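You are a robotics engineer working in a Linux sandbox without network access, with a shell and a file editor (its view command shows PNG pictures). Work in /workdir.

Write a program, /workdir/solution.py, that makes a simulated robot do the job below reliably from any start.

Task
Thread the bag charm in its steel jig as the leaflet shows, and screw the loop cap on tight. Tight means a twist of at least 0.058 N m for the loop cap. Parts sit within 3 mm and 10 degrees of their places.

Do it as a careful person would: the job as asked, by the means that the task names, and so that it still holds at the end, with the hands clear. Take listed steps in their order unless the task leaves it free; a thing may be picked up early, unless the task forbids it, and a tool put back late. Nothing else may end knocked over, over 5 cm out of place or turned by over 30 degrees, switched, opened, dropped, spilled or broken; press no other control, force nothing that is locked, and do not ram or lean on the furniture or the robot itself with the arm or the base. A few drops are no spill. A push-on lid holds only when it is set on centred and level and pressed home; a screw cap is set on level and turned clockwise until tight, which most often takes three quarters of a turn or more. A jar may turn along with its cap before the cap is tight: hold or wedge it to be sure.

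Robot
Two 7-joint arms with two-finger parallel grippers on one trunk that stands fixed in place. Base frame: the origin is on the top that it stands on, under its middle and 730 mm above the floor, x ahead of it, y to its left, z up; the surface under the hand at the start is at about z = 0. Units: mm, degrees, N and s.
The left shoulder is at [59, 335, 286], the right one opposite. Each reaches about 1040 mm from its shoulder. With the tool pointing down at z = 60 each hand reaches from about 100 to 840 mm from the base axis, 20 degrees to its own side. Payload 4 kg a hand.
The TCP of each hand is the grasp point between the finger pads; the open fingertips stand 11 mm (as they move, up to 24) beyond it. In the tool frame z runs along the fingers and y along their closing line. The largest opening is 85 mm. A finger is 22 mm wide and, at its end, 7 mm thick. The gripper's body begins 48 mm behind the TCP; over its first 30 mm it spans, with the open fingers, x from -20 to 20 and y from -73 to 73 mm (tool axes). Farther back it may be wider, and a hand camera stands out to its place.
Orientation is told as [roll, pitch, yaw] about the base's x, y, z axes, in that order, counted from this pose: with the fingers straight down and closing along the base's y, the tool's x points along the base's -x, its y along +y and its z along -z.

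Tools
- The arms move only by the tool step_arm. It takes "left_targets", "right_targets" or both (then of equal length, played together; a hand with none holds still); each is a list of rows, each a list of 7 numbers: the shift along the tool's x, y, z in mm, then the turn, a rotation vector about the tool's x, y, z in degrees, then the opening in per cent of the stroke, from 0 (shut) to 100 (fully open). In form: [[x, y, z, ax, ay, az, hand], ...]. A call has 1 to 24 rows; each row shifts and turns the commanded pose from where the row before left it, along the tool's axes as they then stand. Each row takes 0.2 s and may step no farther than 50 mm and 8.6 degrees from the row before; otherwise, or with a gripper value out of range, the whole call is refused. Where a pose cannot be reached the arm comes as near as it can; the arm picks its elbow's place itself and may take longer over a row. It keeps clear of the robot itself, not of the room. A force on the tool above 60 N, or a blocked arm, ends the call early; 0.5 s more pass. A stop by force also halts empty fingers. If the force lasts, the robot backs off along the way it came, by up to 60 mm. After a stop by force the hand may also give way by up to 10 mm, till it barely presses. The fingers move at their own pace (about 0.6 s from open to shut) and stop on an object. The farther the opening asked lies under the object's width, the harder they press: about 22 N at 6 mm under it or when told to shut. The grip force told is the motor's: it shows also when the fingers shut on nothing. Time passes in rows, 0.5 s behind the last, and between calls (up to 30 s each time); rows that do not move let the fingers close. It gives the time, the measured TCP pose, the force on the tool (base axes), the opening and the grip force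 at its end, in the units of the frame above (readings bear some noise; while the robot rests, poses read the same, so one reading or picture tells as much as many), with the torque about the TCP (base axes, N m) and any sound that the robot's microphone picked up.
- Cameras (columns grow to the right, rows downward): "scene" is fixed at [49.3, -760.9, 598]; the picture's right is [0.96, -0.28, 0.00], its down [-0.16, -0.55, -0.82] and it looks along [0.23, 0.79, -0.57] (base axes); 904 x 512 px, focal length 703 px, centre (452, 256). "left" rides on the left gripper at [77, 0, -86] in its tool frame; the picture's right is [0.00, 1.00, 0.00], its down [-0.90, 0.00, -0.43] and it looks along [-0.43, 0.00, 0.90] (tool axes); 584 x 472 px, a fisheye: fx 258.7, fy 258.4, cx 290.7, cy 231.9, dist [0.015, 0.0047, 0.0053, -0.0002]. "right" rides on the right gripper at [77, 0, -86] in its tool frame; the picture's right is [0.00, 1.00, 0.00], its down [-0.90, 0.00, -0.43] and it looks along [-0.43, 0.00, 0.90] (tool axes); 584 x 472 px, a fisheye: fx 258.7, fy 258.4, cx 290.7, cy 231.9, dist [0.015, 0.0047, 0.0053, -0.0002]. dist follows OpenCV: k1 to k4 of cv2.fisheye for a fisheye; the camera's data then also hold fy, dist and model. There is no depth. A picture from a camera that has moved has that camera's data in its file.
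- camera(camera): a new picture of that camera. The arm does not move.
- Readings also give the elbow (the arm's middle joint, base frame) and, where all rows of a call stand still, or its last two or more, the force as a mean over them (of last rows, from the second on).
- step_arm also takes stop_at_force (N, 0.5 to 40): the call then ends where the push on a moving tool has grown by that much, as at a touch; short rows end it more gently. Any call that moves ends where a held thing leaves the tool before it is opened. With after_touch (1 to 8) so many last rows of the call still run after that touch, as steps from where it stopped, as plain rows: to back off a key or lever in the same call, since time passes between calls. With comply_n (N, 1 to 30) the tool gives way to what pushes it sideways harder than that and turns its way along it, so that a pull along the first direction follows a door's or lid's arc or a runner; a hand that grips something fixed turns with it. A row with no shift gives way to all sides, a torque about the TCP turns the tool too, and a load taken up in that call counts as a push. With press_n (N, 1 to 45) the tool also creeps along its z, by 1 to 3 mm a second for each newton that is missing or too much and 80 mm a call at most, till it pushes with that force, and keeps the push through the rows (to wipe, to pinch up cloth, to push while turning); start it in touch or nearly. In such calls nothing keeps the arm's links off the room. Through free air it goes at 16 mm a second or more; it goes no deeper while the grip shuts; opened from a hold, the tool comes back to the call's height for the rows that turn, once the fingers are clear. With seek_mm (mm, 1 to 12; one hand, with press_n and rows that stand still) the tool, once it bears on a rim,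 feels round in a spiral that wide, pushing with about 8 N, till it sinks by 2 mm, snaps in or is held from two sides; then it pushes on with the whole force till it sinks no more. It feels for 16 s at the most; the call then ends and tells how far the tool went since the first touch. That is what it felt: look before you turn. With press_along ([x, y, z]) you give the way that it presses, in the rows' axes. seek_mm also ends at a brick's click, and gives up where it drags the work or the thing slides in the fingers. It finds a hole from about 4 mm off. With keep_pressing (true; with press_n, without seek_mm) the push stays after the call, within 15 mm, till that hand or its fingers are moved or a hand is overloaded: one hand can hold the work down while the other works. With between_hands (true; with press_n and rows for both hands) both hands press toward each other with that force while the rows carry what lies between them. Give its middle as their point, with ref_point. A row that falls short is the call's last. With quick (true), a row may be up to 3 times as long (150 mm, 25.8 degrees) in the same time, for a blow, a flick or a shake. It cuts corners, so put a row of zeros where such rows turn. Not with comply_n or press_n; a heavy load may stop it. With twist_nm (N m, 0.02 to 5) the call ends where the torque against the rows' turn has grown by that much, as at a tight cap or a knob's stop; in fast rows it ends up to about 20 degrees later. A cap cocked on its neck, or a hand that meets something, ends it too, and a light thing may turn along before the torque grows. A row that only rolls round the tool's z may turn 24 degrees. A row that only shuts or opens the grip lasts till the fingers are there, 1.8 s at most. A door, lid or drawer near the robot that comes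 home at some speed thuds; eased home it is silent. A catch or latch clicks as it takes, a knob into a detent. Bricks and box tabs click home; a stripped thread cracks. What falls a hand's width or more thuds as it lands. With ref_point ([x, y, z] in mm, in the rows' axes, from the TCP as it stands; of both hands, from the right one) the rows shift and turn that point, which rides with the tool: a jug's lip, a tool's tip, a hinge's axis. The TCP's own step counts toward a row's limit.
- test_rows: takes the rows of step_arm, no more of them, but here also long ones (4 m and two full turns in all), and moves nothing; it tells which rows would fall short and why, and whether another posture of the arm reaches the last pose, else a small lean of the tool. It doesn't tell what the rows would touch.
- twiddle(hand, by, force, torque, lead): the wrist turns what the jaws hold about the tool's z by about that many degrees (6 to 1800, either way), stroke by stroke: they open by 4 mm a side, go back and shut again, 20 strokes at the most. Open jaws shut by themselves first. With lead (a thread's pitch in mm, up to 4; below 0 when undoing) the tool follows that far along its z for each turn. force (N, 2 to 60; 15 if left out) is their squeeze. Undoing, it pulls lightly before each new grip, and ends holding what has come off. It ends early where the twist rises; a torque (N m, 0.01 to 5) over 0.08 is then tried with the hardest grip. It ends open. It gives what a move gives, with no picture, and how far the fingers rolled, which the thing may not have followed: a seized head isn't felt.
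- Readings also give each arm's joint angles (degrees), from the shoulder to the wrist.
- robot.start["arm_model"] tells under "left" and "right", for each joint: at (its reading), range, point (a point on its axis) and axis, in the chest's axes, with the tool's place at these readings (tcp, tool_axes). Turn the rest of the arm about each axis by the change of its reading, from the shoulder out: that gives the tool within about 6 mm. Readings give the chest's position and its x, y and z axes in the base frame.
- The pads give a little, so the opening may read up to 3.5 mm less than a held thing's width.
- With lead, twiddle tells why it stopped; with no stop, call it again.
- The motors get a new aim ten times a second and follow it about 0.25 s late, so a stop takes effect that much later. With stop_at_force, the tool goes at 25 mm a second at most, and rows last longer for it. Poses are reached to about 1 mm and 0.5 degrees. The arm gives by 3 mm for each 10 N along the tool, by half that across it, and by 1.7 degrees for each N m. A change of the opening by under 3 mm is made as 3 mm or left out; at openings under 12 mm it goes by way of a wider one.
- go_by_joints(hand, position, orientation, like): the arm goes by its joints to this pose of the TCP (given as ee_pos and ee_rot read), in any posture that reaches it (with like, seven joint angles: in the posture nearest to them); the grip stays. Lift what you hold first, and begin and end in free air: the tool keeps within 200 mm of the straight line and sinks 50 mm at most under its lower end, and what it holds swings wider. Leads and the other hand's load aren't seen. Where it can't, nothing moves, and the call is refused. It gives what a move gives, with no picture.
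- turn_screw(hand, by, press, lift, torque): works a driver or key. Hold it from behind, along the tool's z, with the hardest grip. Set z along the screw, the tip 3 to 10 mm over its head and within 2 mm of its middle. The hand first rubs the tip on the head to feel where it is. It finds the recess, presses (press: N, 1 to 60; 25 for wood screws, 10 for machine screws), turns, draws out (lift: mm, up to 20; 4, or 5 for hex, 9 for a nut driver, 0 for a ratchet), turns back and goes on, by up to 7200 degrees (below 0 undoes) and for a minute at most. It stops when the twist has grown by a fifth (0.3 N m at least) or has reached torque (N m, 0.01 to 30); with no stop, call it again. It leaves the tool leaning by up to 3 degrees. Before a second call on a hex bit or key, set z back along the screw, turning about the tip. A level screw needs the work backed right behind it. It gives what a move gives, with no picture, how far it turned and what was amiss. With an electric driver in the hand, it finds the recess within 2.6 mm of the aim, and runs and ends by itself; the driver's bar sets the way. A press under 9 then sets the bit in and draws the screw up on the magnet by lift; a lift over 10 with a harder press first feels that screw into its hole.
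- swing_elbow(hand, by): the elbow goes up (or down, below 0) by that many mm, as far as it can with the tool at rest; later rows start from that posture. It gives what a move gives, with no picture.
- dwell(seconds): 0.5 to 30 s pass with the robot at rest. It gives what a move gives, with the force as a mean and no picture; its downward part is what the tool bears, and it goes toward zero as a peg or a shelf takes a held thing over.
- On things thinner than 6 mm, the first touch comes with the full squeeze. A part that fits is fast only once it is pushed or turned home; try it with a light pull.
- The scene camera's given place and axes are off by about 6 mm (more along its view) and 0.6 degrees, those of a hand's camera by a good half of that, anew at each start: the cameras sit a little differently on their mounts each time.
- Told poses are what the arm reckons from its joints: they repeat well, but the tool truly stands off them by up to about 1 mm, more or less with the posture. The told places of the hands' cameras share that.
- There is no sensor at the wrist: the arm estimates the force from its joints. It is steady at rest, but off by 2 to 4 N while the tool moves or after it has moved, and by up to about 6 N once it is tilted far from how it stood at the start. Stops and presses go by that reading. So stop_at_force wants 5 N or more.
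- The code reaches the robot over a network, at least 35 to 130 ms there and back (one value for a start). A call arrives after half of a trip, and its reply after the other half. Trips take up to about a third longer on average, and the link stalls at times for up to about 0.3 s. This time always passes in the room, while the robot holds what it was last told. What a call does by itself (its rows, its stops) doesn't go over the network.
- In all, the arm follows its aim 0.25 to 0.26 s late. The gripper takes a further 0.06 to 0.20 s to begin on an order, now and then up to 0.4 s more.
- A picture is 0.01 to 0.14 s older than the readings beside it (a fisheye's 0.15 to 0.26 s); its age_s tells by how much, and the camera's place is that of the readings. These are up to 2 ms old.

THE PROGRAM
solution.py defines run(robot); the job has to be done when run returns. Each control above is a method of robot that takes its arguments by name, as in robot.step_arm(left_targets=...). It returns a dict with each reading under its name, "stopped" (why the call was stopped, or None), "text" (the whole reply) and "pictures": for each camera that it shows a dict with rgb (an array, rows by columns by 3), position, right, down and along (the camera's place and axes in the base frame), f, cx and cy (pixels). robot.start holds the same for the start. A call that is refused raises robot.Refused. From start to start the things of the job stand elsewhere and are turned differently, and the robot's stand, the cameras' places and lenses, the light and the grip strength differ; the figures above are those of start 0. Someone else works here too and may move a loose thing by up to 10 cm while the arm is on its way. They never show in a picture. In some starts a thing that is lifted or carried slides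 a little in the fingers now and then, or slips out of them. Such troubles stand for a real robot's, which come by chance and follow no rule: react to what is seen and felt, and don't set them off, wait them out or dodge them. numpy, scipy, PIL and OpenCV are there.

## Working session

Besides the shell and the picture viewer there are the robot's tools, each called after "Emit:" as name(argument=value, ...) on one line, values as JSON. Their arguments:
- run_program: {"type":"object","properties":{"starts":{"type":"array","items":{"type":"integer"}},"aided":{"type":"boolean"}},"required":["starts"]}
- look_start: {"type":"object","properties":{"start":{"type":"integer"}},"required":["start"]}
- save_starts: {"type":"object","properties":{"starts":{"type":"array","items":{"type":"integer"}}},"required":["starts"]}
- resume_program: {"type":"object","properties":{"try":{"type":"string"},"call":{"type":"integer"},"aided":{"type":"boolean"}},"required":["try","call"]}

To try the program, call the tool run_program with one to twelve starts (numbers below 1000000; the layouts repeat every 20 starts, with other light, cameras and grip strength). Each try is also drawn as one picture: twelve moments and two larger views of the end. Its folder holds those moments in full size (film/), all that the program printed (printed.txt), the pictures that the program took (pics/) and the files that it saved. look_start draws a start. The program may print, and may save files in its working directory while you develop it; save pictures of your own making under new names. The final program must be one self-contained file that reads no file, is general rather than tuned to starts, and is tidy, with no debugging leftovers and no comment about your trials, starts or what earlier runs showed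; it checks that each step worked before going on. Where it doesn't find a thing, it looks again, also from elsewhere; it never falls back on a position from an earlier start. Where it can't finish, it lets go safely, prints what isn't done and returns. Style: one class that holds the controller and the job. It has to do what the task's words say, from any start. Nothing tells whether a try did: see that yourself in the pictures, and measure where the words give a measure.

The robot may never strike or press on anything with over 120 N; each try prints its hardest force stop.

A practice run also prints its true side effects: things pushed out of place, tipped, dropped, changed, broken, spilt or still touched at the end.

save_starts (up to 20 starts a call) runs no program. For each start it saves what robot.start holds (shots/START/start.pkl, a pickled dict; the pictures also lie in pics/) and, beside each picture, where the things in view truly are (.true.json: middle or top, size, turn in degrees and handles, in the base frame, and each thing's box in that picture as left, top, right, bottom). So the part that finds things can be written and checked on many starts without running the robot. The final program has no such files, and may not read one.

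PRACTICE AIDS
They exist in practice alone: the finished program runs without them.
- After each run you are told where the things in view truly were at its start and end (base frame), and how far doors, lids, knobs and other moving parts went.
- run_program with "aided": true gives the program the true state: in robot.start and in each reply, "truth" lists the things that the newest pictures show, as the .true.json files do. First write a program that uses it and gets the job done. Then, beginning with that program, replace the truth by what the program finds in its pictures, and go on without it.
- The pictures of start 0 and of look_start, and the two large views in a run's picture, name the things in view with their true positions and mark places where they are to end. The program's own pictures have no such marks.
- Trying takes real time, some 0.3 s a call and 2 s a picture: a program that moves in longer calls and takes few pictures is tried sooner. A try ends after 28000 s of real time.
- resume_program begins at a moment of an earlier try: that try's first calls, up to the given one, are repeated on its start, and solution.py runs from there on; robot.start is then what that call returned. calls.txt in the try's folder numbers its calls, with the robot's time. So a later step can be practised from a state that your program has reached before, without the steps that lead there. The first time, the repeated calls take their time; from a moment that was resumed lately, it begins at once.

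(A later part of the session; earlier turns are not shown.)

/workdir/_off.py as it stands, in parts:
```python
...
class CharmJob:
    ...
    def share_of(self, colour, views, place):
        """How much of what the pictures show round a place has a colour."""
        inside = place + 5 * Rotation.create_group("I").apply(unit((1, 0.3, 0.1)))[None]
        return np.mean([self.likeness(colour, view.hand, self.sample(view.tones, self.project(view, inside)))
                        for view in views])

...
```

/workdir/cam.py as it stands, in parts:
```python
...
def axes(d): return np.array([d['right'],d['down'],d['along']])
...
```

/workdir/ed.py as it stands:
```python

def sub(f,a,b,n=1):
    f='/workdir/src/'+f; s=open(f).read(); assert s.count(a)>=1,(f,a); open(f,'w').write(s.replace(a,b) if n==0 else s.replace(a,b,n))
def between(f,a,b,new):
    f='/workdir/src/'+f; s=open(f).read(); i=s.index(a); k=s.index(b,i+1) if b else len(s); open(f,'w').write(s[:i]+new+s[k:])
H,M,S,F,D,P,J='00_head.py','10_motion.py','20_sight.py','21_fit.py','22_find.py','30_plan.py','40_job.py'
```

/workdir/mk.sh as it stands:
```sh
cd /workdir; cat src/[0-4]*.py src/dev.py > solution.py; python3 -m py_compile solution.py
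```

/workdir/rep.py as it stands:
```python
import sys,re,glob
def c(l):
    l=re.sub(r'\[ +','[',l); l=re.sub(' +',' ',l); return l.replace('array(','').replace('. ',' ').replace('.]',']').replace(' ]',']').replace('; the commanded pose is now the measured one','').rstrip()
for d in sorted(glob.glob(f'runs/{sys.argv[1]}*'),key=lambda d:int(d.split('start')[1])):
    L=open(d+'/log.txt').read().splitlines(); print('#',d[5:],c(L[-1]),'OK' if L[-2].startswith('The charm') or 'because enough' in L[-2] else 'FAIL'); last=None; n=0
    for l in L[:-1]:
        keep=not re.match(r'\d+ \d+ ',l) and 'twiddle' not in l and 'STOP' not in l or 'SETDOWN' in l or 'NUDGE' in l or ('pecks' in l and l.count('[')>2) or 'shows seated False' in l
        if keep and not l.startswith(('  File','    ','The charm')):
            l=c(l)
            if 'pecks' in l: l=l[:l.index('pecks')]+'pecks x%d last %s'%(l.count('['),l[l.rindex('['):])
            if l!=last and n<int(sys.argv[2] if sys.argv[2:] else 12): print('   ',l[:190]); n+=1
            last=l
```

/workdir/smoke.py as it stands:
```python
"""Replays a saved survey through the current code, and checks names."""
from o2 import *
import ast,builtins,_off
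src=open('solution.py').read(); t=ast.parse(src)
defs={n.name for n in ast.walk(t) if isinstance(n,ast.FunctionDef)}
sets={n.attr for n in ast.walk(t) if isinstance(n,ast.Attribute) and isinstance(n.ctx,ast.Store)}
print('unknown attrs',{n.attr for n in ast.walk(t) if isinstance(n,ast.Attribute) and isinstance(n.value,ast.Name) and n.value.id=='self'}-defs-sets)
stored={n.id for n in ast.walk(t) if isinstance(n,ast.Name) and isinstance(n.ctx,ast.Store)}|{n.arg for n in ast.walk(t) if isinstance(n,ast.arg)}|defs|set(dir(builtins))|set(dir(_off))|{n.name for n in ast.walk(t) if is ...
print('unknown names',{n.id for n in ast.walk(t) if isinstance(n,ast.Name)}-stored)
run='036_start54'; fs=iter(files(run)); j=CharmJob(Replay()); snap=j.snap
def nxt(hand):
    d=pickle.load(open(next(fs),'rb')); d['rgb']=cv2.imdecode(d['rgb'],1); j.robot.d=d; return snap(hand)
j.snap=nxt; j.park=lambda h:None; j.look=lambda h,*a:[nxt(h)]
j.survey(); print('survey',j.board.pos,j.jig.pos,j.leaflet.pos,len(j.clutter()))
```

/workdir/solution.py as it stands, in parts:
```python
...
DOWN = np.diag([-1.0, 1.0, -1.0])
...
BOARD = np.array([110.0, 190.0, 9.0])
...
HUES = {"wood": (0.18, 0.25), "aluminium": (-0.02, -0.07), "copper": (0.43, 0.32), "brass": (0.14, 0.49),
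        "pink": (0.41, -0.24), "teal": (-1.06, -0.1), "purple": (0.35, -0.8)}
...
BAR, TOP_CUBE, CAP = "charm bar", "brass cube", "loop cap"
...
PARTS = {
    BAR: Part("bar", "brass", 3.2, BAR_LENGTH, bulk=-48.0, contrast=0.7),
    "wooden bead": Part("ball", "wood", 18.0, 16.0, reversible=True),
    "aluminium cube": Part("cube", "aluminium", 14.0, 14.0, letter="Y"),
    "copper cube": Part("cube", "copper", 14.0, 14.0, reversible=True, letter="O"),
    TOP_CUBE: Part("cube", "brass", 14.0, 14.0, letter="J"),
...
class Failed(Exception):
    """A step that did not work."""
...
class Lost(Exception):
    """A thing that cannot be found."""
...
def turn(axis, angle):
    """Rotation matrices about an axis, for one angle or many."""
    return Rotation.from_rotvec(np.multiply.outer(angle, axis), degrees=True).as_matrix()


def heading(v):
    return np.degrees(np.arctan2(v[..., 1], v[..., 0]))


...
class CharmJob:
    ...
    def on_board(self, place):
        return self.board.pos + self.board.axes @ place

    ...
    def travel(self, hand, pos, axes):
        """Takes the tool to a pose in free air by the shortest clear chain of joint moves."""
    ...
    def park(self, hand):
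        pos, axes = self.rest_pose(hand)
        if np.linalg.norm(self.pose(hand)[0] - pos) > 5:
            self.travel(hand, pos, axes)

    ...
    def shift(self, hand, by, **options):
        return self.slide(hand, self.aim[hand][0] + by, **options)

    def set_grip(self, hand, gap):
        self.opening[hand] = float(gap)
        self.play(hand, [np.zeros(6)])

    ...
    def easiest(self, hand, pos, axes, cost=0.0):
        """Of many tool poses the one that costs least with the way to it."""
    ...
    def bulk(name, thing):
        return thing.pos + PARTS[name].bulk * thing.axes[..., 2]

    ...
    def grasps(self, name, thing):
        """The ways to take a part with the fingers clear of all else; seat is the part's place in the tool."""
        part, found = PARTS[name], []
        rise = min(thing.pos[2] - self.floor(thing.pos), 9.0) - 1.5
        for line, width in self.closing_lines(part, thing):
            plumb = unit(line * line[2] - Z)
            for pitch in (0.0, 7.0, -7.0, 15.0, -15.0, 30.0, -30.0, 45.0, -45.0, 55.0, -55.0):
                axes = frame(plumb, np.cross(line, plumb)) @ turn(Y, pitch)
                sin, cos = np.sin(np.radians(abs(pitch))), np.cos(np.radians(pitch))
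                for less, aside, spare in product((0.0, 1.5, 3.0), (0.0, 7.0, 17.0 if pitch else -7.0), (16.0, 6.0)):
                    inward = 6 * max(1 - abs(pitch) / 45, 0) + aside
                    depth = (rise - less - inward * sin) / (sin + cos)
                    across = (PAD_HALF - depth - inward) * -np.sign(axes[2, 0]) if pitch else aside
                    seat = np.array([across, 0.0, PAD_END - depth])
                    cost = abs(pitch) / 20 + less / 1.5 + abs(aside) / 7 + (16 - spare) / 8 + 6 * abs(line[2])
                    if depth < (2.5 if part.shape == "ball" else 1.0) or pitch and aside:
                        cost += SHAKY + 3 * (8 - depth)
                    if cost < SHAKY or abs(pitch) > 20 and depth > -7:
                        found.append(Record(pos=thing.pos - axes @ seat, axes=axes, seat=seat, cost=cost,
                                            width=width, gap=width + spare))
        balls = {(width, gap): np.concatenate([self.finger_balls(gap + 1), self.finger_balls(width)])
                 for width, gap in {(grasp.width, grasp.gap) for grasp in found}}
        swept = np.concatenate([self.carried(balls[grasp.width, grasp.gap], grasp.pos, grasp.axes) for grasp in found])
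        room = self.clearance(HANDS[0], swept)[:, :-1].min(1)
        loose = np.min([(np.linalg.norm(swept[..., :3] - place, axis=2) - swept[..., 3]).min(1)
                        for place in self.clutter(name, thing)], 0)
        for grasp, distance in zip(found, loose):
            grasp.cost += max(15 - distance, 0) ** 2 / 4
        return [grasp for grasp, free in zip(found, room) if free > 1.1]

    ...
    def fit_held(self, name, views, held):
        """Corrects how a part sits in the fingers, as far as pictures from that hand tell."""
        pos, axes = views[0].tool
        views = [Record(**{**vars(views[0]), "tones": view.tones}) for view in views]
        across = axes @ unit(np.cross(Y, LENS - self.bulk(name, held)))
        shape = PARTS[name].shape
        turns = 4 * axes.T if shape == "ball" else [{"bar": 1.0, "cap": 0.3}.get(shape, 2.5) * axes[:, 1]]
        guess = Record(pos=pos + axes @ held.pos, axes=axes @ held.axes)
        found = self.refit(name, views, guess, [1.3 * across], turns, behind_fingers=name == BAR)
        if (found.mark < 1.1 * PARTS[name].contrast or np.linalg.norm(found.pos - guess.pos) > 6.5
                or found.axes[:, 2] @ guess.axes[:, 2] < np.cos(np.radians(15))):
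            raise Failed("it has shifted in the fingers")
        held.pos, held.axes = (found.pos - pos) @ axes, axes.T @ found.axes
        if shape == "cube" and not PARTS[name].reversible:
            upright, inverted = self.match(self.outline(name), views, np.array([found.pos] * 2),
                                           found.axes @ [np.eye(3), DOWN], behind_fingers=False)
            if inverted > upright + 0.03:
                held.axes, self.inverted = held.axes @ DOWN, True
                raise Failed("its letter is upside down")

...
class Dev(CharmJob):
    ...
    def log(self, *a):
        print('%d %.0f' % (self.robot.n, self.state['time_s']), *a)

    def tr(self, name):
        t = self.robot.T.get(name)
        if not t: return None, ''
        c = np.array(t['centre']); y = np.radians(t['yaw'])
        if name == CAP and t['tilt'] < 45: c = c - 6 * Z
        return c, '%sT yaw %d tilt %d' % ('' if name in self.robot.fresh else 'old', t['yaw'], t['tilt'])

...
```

View /workdir/v.png

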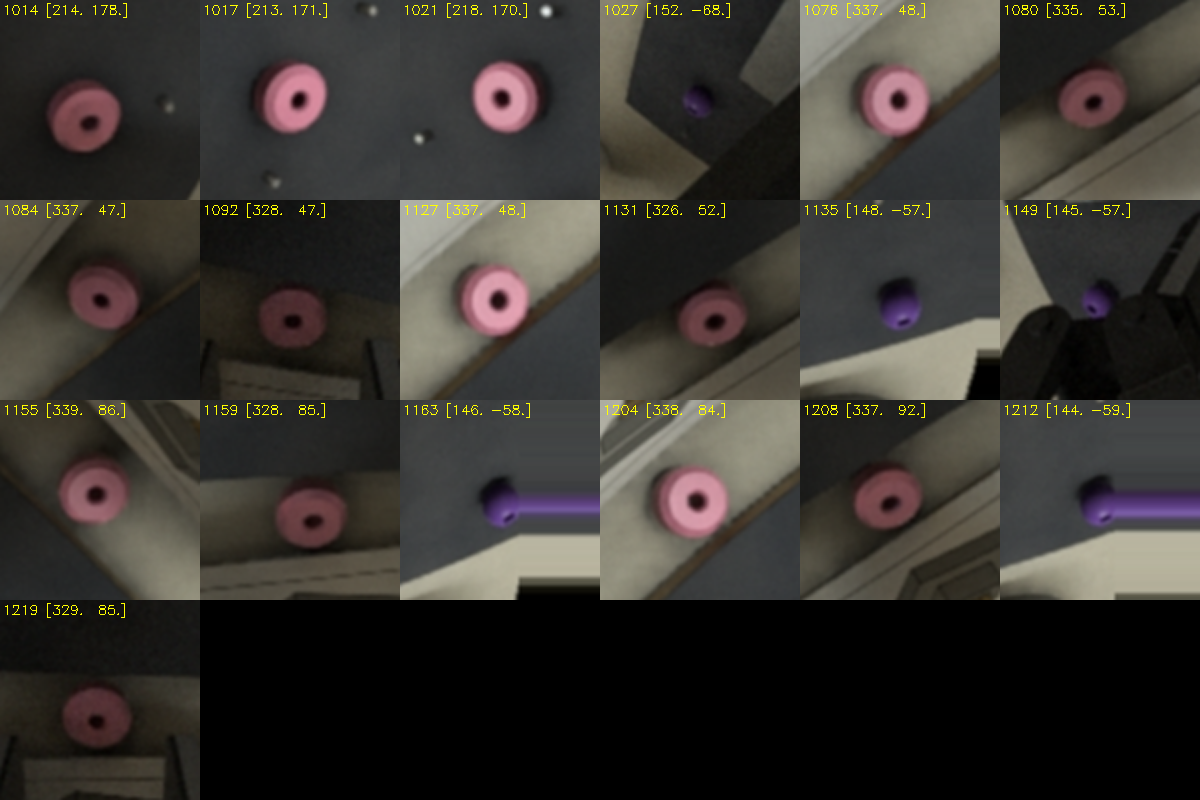

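```bash
cd /workdir && cat > src/skew.py <<'E'

class Stress(Dev):
    did = ()
    def best_delivery(self, hand, name, held):
        if PARTS[name].shape != 'cube' or traceback.extract_stack()[-2].name != 'insert': return super().best_delivery(hand, name, held)
        real = self.jig; k = 1 if self.jig.pos[1] > 0 else -1
        self.jig = Record(pos=real.pos, axes=real.axes @ turn(Z, k * {'a': 28., 'c': -15., 'b': 20.}[name[0]]))
        try: return super().best_delivery(hand, name, held)
        finally: self.jig = real
    def locate(self, name):
        if name == 'copper cube' and name not in self.did:
            self.did += (name,); self.log('  SETDOWN WRONG'); return super().locate('brass cube')
        if name == 'aluminium cube' and name not in self.did:
            self.did += (name,); hand = 'right'; self.park('left'); self.set_grip(hand, 3)
            A = turn(Z, np.array([90., -90.])) @ DOWN; p = self.on_board((-125, -110, 26.5))
            self.travel(hand, *self.easiest(hand, [p + 30 * Z] * 2, A)); self.shift(hand, -30 * Z, step=4, stop_at_force=8); self.shift(hand, 18 * X, step=2); self.shift(hand, -5 * X); self.shift(hand, 30 * Z)
            raise Failed('pushed')
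        return super().locate(name)
    def renew_map(self):
        super().renew_map(); self.log('  SETDOWN BOARD', self.board.pos, '%.1f' % heading(self.board.axes[:, 0]), self.tr('black work board'), self.jig.pos, self.tr('beading jig'))
    def square_cubes(self, hand):
        names = ('aluminium cube', 'copper cube', 'brass cube', BAR, 'beading jig')
        self.log('  SQUARE before', *map(self.tr, names))
        super().square_cubes(hand); self.log('  SQUARE after', *map(self.tr, names))
        raise Lost('enough')
Dev = Stress
E
sh mk.sh; cat src/skew.py >> solution.py; python3 -m py_compile solution.py; python3 smoke.py
```

```text
unknown attrs {'KEEP'}
unknown names {'Stress', 'traceback', 'Spy', 'pickle', 'contextlib', 'time'}
survey [205.8   41.87   0.  ] [185.87  41.98   0.  ] [365.11  91.05   0.  ] 10
```

Emit:
run_program(starts=[168,153,160], aided=true)

```text
start 168: the program ran to its end; ended at 779 s after 355 calls; force stops 0; side effects: none; picture: runs/053_start168/film.png
truly, at the start (base frame, mm): charm bar middle [278.0, 166.0, 72.0], turned -90.0 degrees; wooden bead middle [101.0, 51.0, 17.0], turned -49.0 degrees; aluminium cube middle [145.0, 246.0, 7.0], turned 135.0 degrees; copper cube middle [34.0, 92.0, 7.0], turned -156.0 degrees; brass cube middle [161.0, -215.0, 7.0], turned 44.0 degrees; pink bead middle [196.0, 257.0, 5.0], turned -108.0 degrees; teal bead middle [125.0, 159.0, 17.0], turned 103.0 degrees; loop cap middle [64.0, -173.0, 7.0], turned -19.0 degrees; leaflet middle [453.0, 49.0, 133.0], turned -83.0 degrees; beading jig middle [186.0, 41.0, 23.0], turned -90.0 degrees; black work board middle [206.0, 41.0, 12.0], turned -90.0 degrees; white bead middle [206.0, -114.0, 14.0], turned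 -90.0 degrees; purple bead middle [144.0, -54.0, 17.0], turned -90.0 degrees
truly, at the end (base frame, mm): charm bar middle [191.0, 42.0, 84.0], turned -89.0 degrees; wooden bead middle [191.0, 43.0, 65.0], turned -41.0 degrees; aluminium cube middle [190.0, 43.0, 80.0], turned -179.0 degrees; copper cube middle [191.0, 41.0, 94.0], turned 179.0 degrees; brass cube middle [190.0, 42.0, 108.0], turned 0.0 degrees; pink bead middle [196.0, 257.0, 5.0], turned -108.0 degrees; teal bead middle [127.0, 159.0, 17.0], turned 104.0 degrees; loop cap middle [64.0, -173.0, 7.0], turned -19.0 degrees

start 153: the program ran to its end; ended at 825 s after 344 calls; force stops 0; side effects: none; picture: runs/053_start153/film.png
truly, at the start (base frame, mm): charm bar middle [378.0, 66.0, 72.0], turned -90.0 degrees; wooden bead middle [362.0, 178.0, 8.0], turned -64.0 degrees; aluminium cube middle [281.0, 149.0, 7.0], turned 35.0 degrees; copper cube middle [170.0, -158.0, 7.0], turned 2.0 degrees; brass cube middle [348.0, -145.0, 16.0], turned 74.0 degrees; pink bead middle [424.0, -242.0, 9.0], turned -68.0 degrees; teal bead middle [344.0, 43.0, 17.0], turned -158.0 degrees; loop cap middle [199.0, 106.0, 16.0], turned -139.0 degrees; leaflet middle [580.0, -74.0, 133.0], turned -90.0 degrees; white bead middle [306.0, -214.0, 14.0], turned -90.0 degrees; purple bead middle [244.0, -154.0, 17.0], turned -90.0 degrees; beading jig middle [286.0, -59.0, 23.0], turned -90.0 degrees; black work board middle [306.0, -59.0, 12.0], turned -90.0 degrees; blue cloth middle [401.0, -518.0, 16.0], its own corners [[448.0, -619.0, 5.0], [396.0, -522.0, 1.0], [310.0, -408.0, 1.0], [468.0, -538.0, 1.0]], 26% lying open
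truly, at the end (base frame, mm): charm bar middle [286.0, -59.0, 84.0], turned -90.0 degrees; wooden bead middle [285.0, -59.0, 65.0], turned -26.0 degrees; aluminium cube middle [285.0, -59.0, 80.0], turned 180.0 degrees; copper cube middle [285.0, -59.0, 94.0], turned 0.0 degrees; brass cube middle [285.0, -59.0, 108.0], turned 180.0 degrees; pink bead middle [424.0, -242.0, 9.0], turned -67.0 degrees; teal bead middle [344.0, 43.0, 17.0], turned -158.0 degrees; loop cap middle [199.0, 106.0, 16.0], turned -139.0 degrees

start 160: the program ran to its end; ended at 782 s after 335 calls; force stops 0; side effects: none; picture: runs/053_start160/film.png
truly, at the start (base frame, mm): charm bar middle [428.0, 116.0, 72.0], turned -90.0 degrees; wooden bead middle [361.0, -302.0, 8.0], turned -68.0 degrees; aluminium cube middle [227.0, 44.0, 7.0], turned -106.0 degrees; copper cube middle [184.0, 20.0, 7.0], turned -119.0 degrees; brass cube middle [168.0, -154.0, 7.0], turned -13.0 degrees; pink bead middle [413.0, 10.0, 14.0], turned -158.0 degrees; teal bead middle [202.0, -85.0, 8.0], turned -151.0 degrees; loop cap middle [294.0, 60.0, 16.0], turned 34.0 degrees; white bead middle [356.0, -164.0, 14.0], turned -90.0 degrees; leaflet middle [618.0, -32.0, 133.0], turned -91.0 degrees; purple bead middle [294.0, -104.0, 17.0], turned -90.0 degrees; beading jig middle [336.0, -9.0, 23.0], turned -90.0 degrees; black work board middle [356.0, -9.0, 12.0], turned -90.0 degrees; blue cloth middle [451.0, -468.0, 16.0], its own corners [[498.0, -569.0, 5.0], [446.0, -472.0, 1.0], [360.0, -358.0, 1.0], [518.0, -488.0, 1.0]], 26% lying open
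truly, at the end (base frame, mm): charm bar middle [343.0, -8.0, 84.0], turned -88.0 degrees; wooden bead middle [343.0, -8.0, 65.0], turned 70.0 degrees; aluminium cube middle [343.0, -8.0, 80.0], turned -177.0 degrees; copper cube middle [344.0, -8.0, 94.0], turned -178.0 degrees; brass cube middle [344.0, -8.0, 108.0], turned 92.0 degrees; pink bead middle [419.0, 14.0, 14.0], turned -156.0 degrees; teal bead middle [202.0, -85.0, 8.0], turned -151.0 degrees; loop cap middle [299.0, 61.0, 16.0], turned 36.0 degrees
```

```bash
cd /workdir; python3 rep.py 053; grep -h "SQUARE\|Left as" runs/053_*/log.txt | sed 's/array//g; s/  */ /g; s/[()]//g' | cut -c1-230
```

```text
# 053_start153 344 825 END cpu 36 OK
    aluminium cube: the right hand cannot get there
    120 333 SETDOWN BOARD [306 -59.1 0] 0.0 ([306., -59., 12]), 'T yaw -90 tilt 0') [286.1 -59.1 0] ([286., -59., 23]), 'T yaw -90 tilt 0')
    147 389 SETDOWN ([266., 189., 7]), 'T yaw -90 tilt 90') [-0.1 0 -1]
    184 471 SETDOWN WRONG
    234 558 SETDOWN ([170., -158., 7]), 'T yaw 2 tilt 0') [0.1 0.1 -1]
    copper cube: the fingers hold some other part
    261 656 SETDOWN BOARD [306 -59.1 0] 0.0 ([306., -59., 12]), 'T yaw -90 tilt 0') [285.9 -59.2 0] ([286., -59., 23]), 'T yaw -90 tilt 0')
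    Stopped, because enough Not done: placing the pink bead, placing the teal bead, placing the loop cap, tightening the cap.
# 053_start160 335 782 END cpu 32 OK
    aluminium cube: pushed
    127 314 SETDOWN BOARD [362.6 -7 0] 1.8 ([363., -7., 12]), 'T yaw -88 tilt 0') [342.4 -7.6 0] ([343., -7., 23]), 'T yaw -88 tilt 0')
    165 395 SETDOWN WRONG
    213 500 SETDOWN ([184., 20., 7]), 'T yaw -119 tilt 0') [-0.1 -0.1 -1]
    copper cube: the fingers hold some other part
    241 587 SETDOWN BOARD [362.6 -7 0] 1.8 ([363., -7., 12]), 'T yaw -88 tilt 0') [342.6 -7.5 0] ([343., -7., 23]), 'T yaw -88 tilt 0')
    Stopped, because enough Not done: placing the pink bead, placing the teal bead, placing the loop cap, tightening the cap.
# 053_start168 355 779 END cpu 40 OK
    aluminium cube: pushed
    133 299 SETDOWN BOARD [210.5 42.8 0] 1.2 ([211., 42., 12]), 'T yaw -89 tilt 0') [190.5 42.4 0] ([191., 42., 23]), 'T yaw -89 tilt 0')
    157 362 NUDGE [144.5 245.6 7] ([111., 252., 7]), 'T yaw 168 tilt 0')
    195 439 SETDOWN WRONG
    242 531 SETDOWN ([34., 92., 7]), 'T yaw -156 tilt 0') [0 0.1 -1]
    copper cube: the fingers hold some other part
    271 605 SETDOWN BOARD [210.5 42.8 0] 1.2 ([211., 42., 12]), 'T yaw -89 tilt 0') [190.6 42.5 0] ([191., 42., 23]), 'T yaw -89 tilt 0')
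    Stopped, because enough Not done: placing the pink bead, placing the teal bead, placing the loop cap, tightening the cap.
334 799 SQUARE before [286., -59., 80.], 'T yaw 150 tilt 0' [285., -58., 94.], 'T yaw 14 tilt 0' [286., -59., 108.], 'T yaw 160 tilt 0' [286., -59., 84.], 'T yaw -90 tilt 0' [286., -59., 23.], 'T yaw -90 tilt 0'
343 822 SQUARE after [285., -59., 80.], 'T yaw 180 tilt 0' [285., -59., 94.], 'T yaw 0 tilt 0' [285., -59., 108.], 'T yaw 180 tilt 0' [286., -59., 84.], 'T yaw -90 tilt 0' [286., -59., 23.], 'T yaw -90 tilt 0'
326 761 SQUARE before [342., -7., 80.], 'T yaw 154 tilt 0' [343., -8., 94.], 'T yaw -163 tilt 0' [343., -8., 108.], 'T yaw 72 tilt 0' [343., -7., 84.], 'T yaw -88 tilt 0' [343., -7., 23.], 'T yaw -88 tilt 0'
334 779 SQUARE after [343., -8., 80.], 'T yaw -177 tilt 1' [344., -8., 94.], 'T yaw -178 tilt 1' [344., -8., 108.], 'T yaw 92 tilt 1' [343., -8., 84.], 'T yaw -88 tilt 1' [343., -7., 23.], 'T yaw -88 tilt 0'
345 752 SQUARE before [193., 42., 80.], 'T yaw -151 tilt 2' [194., 42., 94.], 'T yaw 166 tilt 2' [194., 43., 108.], 'T yaw 22 tilt 2' [193., 42., 84.], 'T yaw -89 tilt 2' [191., 42., 23.], 'T yaw -89 tilt 0'
354 775 SQUARE after [190., 43., 80.], 'T yaw -179 tilt 0' [191., 41., 94.], 'T yaw 179 tilt 0' [190., 42., 108.], 'T yaw 0 tilt 0' [191., 42., 84.], 'T yaw -89 tilt 0' [191., 42., 23.], 'T yaw -89 tilt 0'
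```

```bash
cd /workdir && cat src/[0-5]*.py > solution.py && python3 smoke.py; awk 'length>120' solution.py; wc -l solution.py; grep -n "truth\|open(\|pickle" solution.py; python3 -m pyflakes solution.py 2>&1 | head; diff solution.py good_051.py | grep '^<' | head -150
```

```text
unknown attrs set()
unknown names set()
survey [205.8   41.87   0.  ] [185.87  41.98   0.  ] [365.11  91.05   0.  ] 10
1654 solution.py
python3.13: No module named pyflakes
< from operator import attrgetter
< BAR, TOP_CUBE, CAP = "charm bar", "brass cube", "loop cap"
<     TOP_CUBE: Part("cube", "brass", 14.0, 14.0, letter="J"),
< LOOK_ALIKES = {BAR: [TOP_CUBE, CAP], "aluminium cube": ["pink bead"], TOP_CUBE: [CAP], CAP: [TOP_CUBE]}
<     def calibrate(self, views):
<         """Finds how the hands' cameras truly sit, and where the board is, from edges of known shape."""
<         for hand in HANDS:
<             self.lens[hand] = guess
<             for reach in (22, 22, 14, 14, 8, 8, 5, 4, 3, 3):
<                 self.equations[hand] = np.column_stack([np.diag(trust), trust * guess])
<                 self.refine_lens(hand, [view for view in views if view.hand == hand], reach)
<         x, y, yaw = np.mean([self.lens[hand][6:9] for hand in HANDS], 0)
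<         self.board = Record(pos=np.array([x, y, 0]), axes=turn(Z, yaw))
<         if np.linalg.norm(self.jig.pos - self.on_board(JIG_AT)) > 3:
<             self.calibrate(views)
<     def share_of(self, colour, views, place):
<         """How much of what the pictures show round a place has a colour."""
<         inside = place + 5 * Rotation.create_group("I").apply(unit((1, 0.3, 0.1)))[None]
<         return np.mean([self.likeness(colour, view.hand, self.sample(view.tones, self.project(view, inside)))
<                         for view in views])
< 
<         part = PARTS[name]
<         return found.mark > 0.85 * part.contrast and self.share_of(part.colour, views, self.bulk(name, found)) > 0.1
<                     if cost < SHAKY or abs(pitch) > 20 and depth > (-2.5 if part.shape == "disc" else -7):
<     def grasps_in_reach(self, name, thing, hands=HANDS, whim=0):
<         """The grasps that an arm can make, the best first; whim varies their order."""
<         return sorted(plans + [Record(cost=np.inf)], key=attrgetter("cost"))
< 
<     def plan_pick(self, name, thing, hands, whim):
<         """The grasp that is best for taking a part and then threading it, or laying it down for a better grasp, or
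<         else for dragging it into the open."""
<         plans, best, known = self.grasps_in_reach(name, thing, hands, whim), Record(cost=np.inf), {}
<             for plan in plans:
<                 if plan.cost + least >= min(best.cost, SHAKY):
<         for plan in plans:
<             if SHAKY < plan.cost < best.cost:
<                 plan.way = self.free_drag(plan, self.floor(thing.pos))
<                 length = np.linalg.norm(plan.way)
<                 plan.cost += max(25 - length, 0) / 2 if length > 7 else np.inf
<                 best = min(best, plan, key=attrgetter("cost"))
<     def free_drag(self, grasp, floor):
<         """How far a part can be drawn toward the wrist before it, the fingers or the hand would meet something."""
<         ways = np.outer(np.arange(0, -41, -2.5), grasp.axes[:, 2] * (1, 1, 0))
<         balls = np.vstack([self.finger_balls(grasp.width), self.finger_balls(grasp.gap), (*grasp.seat, 10)])
<         swept = self.carried(balls, grasp.pos + ways, grasp.axes)
<         room = self.room_beside(swept[..., :3], floor).reshape(len(ways), -1) - balls[:, 3]
<         clear = (room > np.minimum(room[0] - 0.1, 1)).all(1)
<         for back in (0, 35 * grasp.axes[:, 2]):
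<             clear &= np.isfinite(self.rate_poses(grasp.hand, grasp.pos + ways - back, [grasp.axes] * len(ways),
<                                                  grasp.gap, fingers=False))
<         return ways[np.argmin([*clear[1:], False])]
< 
<             (0, 20, -12, -25, -45), (0, 25, -25, 38, -38, 50, -50), (0, 180), (floor + 2, top - 3.7, top - 2.7),
<             (0, 7, -7))))
<         cants *= self.random.uniform(0.88, 1.12, len(cants))
<             pushed = Record(pos=thing.pos + 28 * way + (self.floor(path[-1]) - floor) * Z, axes=thing.axes)
<             cost += min(self.grasps_in_reach(name, pushed)[0].cost, 30) / 2
<         return min(strokes, key=attrgetter("cost"))
<         self.calibrate(views)
<             self.learn_table(hand, [view for view in views if view.hand == hand])
<             self.shift(hand, grasp.way + Z, step=3, stop_at_force=9)
<             self.let_go(hand, grasp.gap)
<             self.note_place(hand, name, self.bulk(name, seen) + grasp.way)
<         # Any metal can look grey from close by, so only another true colour speaks against a part.
<         share = {colour: self.share_of(colour, views, self.bulk(name, found)) for colour in HUES}
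<         if name != BAR and max({**share, "aluminium": 0}.values()) > share[PARTS[name].colour] + 0.25:
<             raise Failed("the fingers hold some other part")
<     def let_go(self, hand, gap=None):
<         self.set_grip(hand, gap or min(self.gap(hand) + 14, STROKE))
<         for _ in range(40):
<     def square_cubes(self, hand):
<         """The cubes spin freely on the bar: lines up their letters by shutting the fingers round all three."""
<         width = PARTS[TOP_CUBE].width
<         self.park(self.other(hand))
<         for yaw in (90, 0):
<             self.over_bar(hand, yaw)
<             self.fit_jig([self.snap(hand)])
<             above = self.aim[hand][0]
<             if self.slide(hand, self.jig.pos + (SLOT_FLOOR + BAR_LENGTH + PALM + 5) * Z, step=5, stop_at_force=8):
<                 self.set_grip(hand, width)
<             flush = self.gap(hand) < width + 1.2
<             self.set_grip(hand, 40)
<             self.slide(hand, above)
<             if flush:
<                 return
<         raise Failed("the cubes could not be lined up")
< 
<     def over_bar(self, hand, yaw, swing=0):
<         """Takes the open fingers over the bar, with a yaw from which the wrist can turn clockwise by the swing."""
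<         axes = self.jig.axes @ turn(Z, yaw + np.array([0, 180.0])) @ DOWN
<         axes, grip, last = self.over_bar(hand, 90, 135), self.jig.pos + CAP_GRIP * Z, None
<         axes = self.over_bar(hand, yaw, 90)
<         self.over_bar(hand, 90)
<             self.over_bar(hand, 90 * (abs(lean[0]) > abs(lean[1])))
<         raise Failed("the bar may still lean a little")
< 
<     @staticmethod
<     def touch_up(step, hand):
<         """Makes a correction that the rest of the job does not depend on."""
<         try:
<             step(hand)
<         except Failed as problem:
<             print(f"Left as it is: {problem}.")
<             hand = "left" if self.jig.pos[1] > 0 else "right"
<                 if name == TOP_CUBE:
<                     self.touch_up(self.square_cubes, hand)
<             self.touch_up(self.straighten_bar, hand)
```

```bash
cd /workdir && cat > e.py <<'E'
from ed import *
sub(P,"""        balls = {(width, gap): np.concatenate(""","""        if not found:
            return []
        balls = {(width, gap): np.concatenate(""")
sub(J,"""        share = {colour: self.share_of(colour, views, self.bulk(name, found)) for colour in HUES}
        if name != BAR and max({**share, "aluminium": 0}.values()) > share[PARTS[name].colour] + 0.25:
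""","""        share = {colour: self.share_of(colour, views, self.bulk(name, found)) for colour in HUES}
        strongest = max(share[colour] for colour in HUES if colour != "aluminium")
        if name != BAR and strongest > share[PARTS[name].colour] + 0.25:
""")
sub(J,'"""Corrects how a part sits in the fingers, as far as pictures from that hand tell."""','"""Corrects how a part sits in the fingers, and checks that it is the right one and the right way up."""')
E
python3 e.py; cat src/[0-5]*.py > solution.py && python3 smoke.py; awk 'length>120' solution.py; grep -n -B3 -A3 "if not found" solution.py
```

```text
unknown attrs set()
unknown names set()
survey [205.8   41.87   0.  ] [185.87  41.98   0.  ] [365.11  91.05   0.  ] 10
978-                    if cost < SHAKY or abs(pitch) > 20 and depth > (-2.5 if part.shape == "disc" else -7):
979-                        found.append(Record(pos=thing.pos - axes @ seat, axes=axes, seat=seat, cost=cost,
980-                                            width=width, gap=width + spare))
981:        if not found:
982-            return []
983-        balls = {(width, gap): np.concatenate([self.finger_balls(gap + 1), self.finger_balls(width)])
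984-                 for width, gap in {(grasp.width, grasp.gap) for grasp in found}}
```

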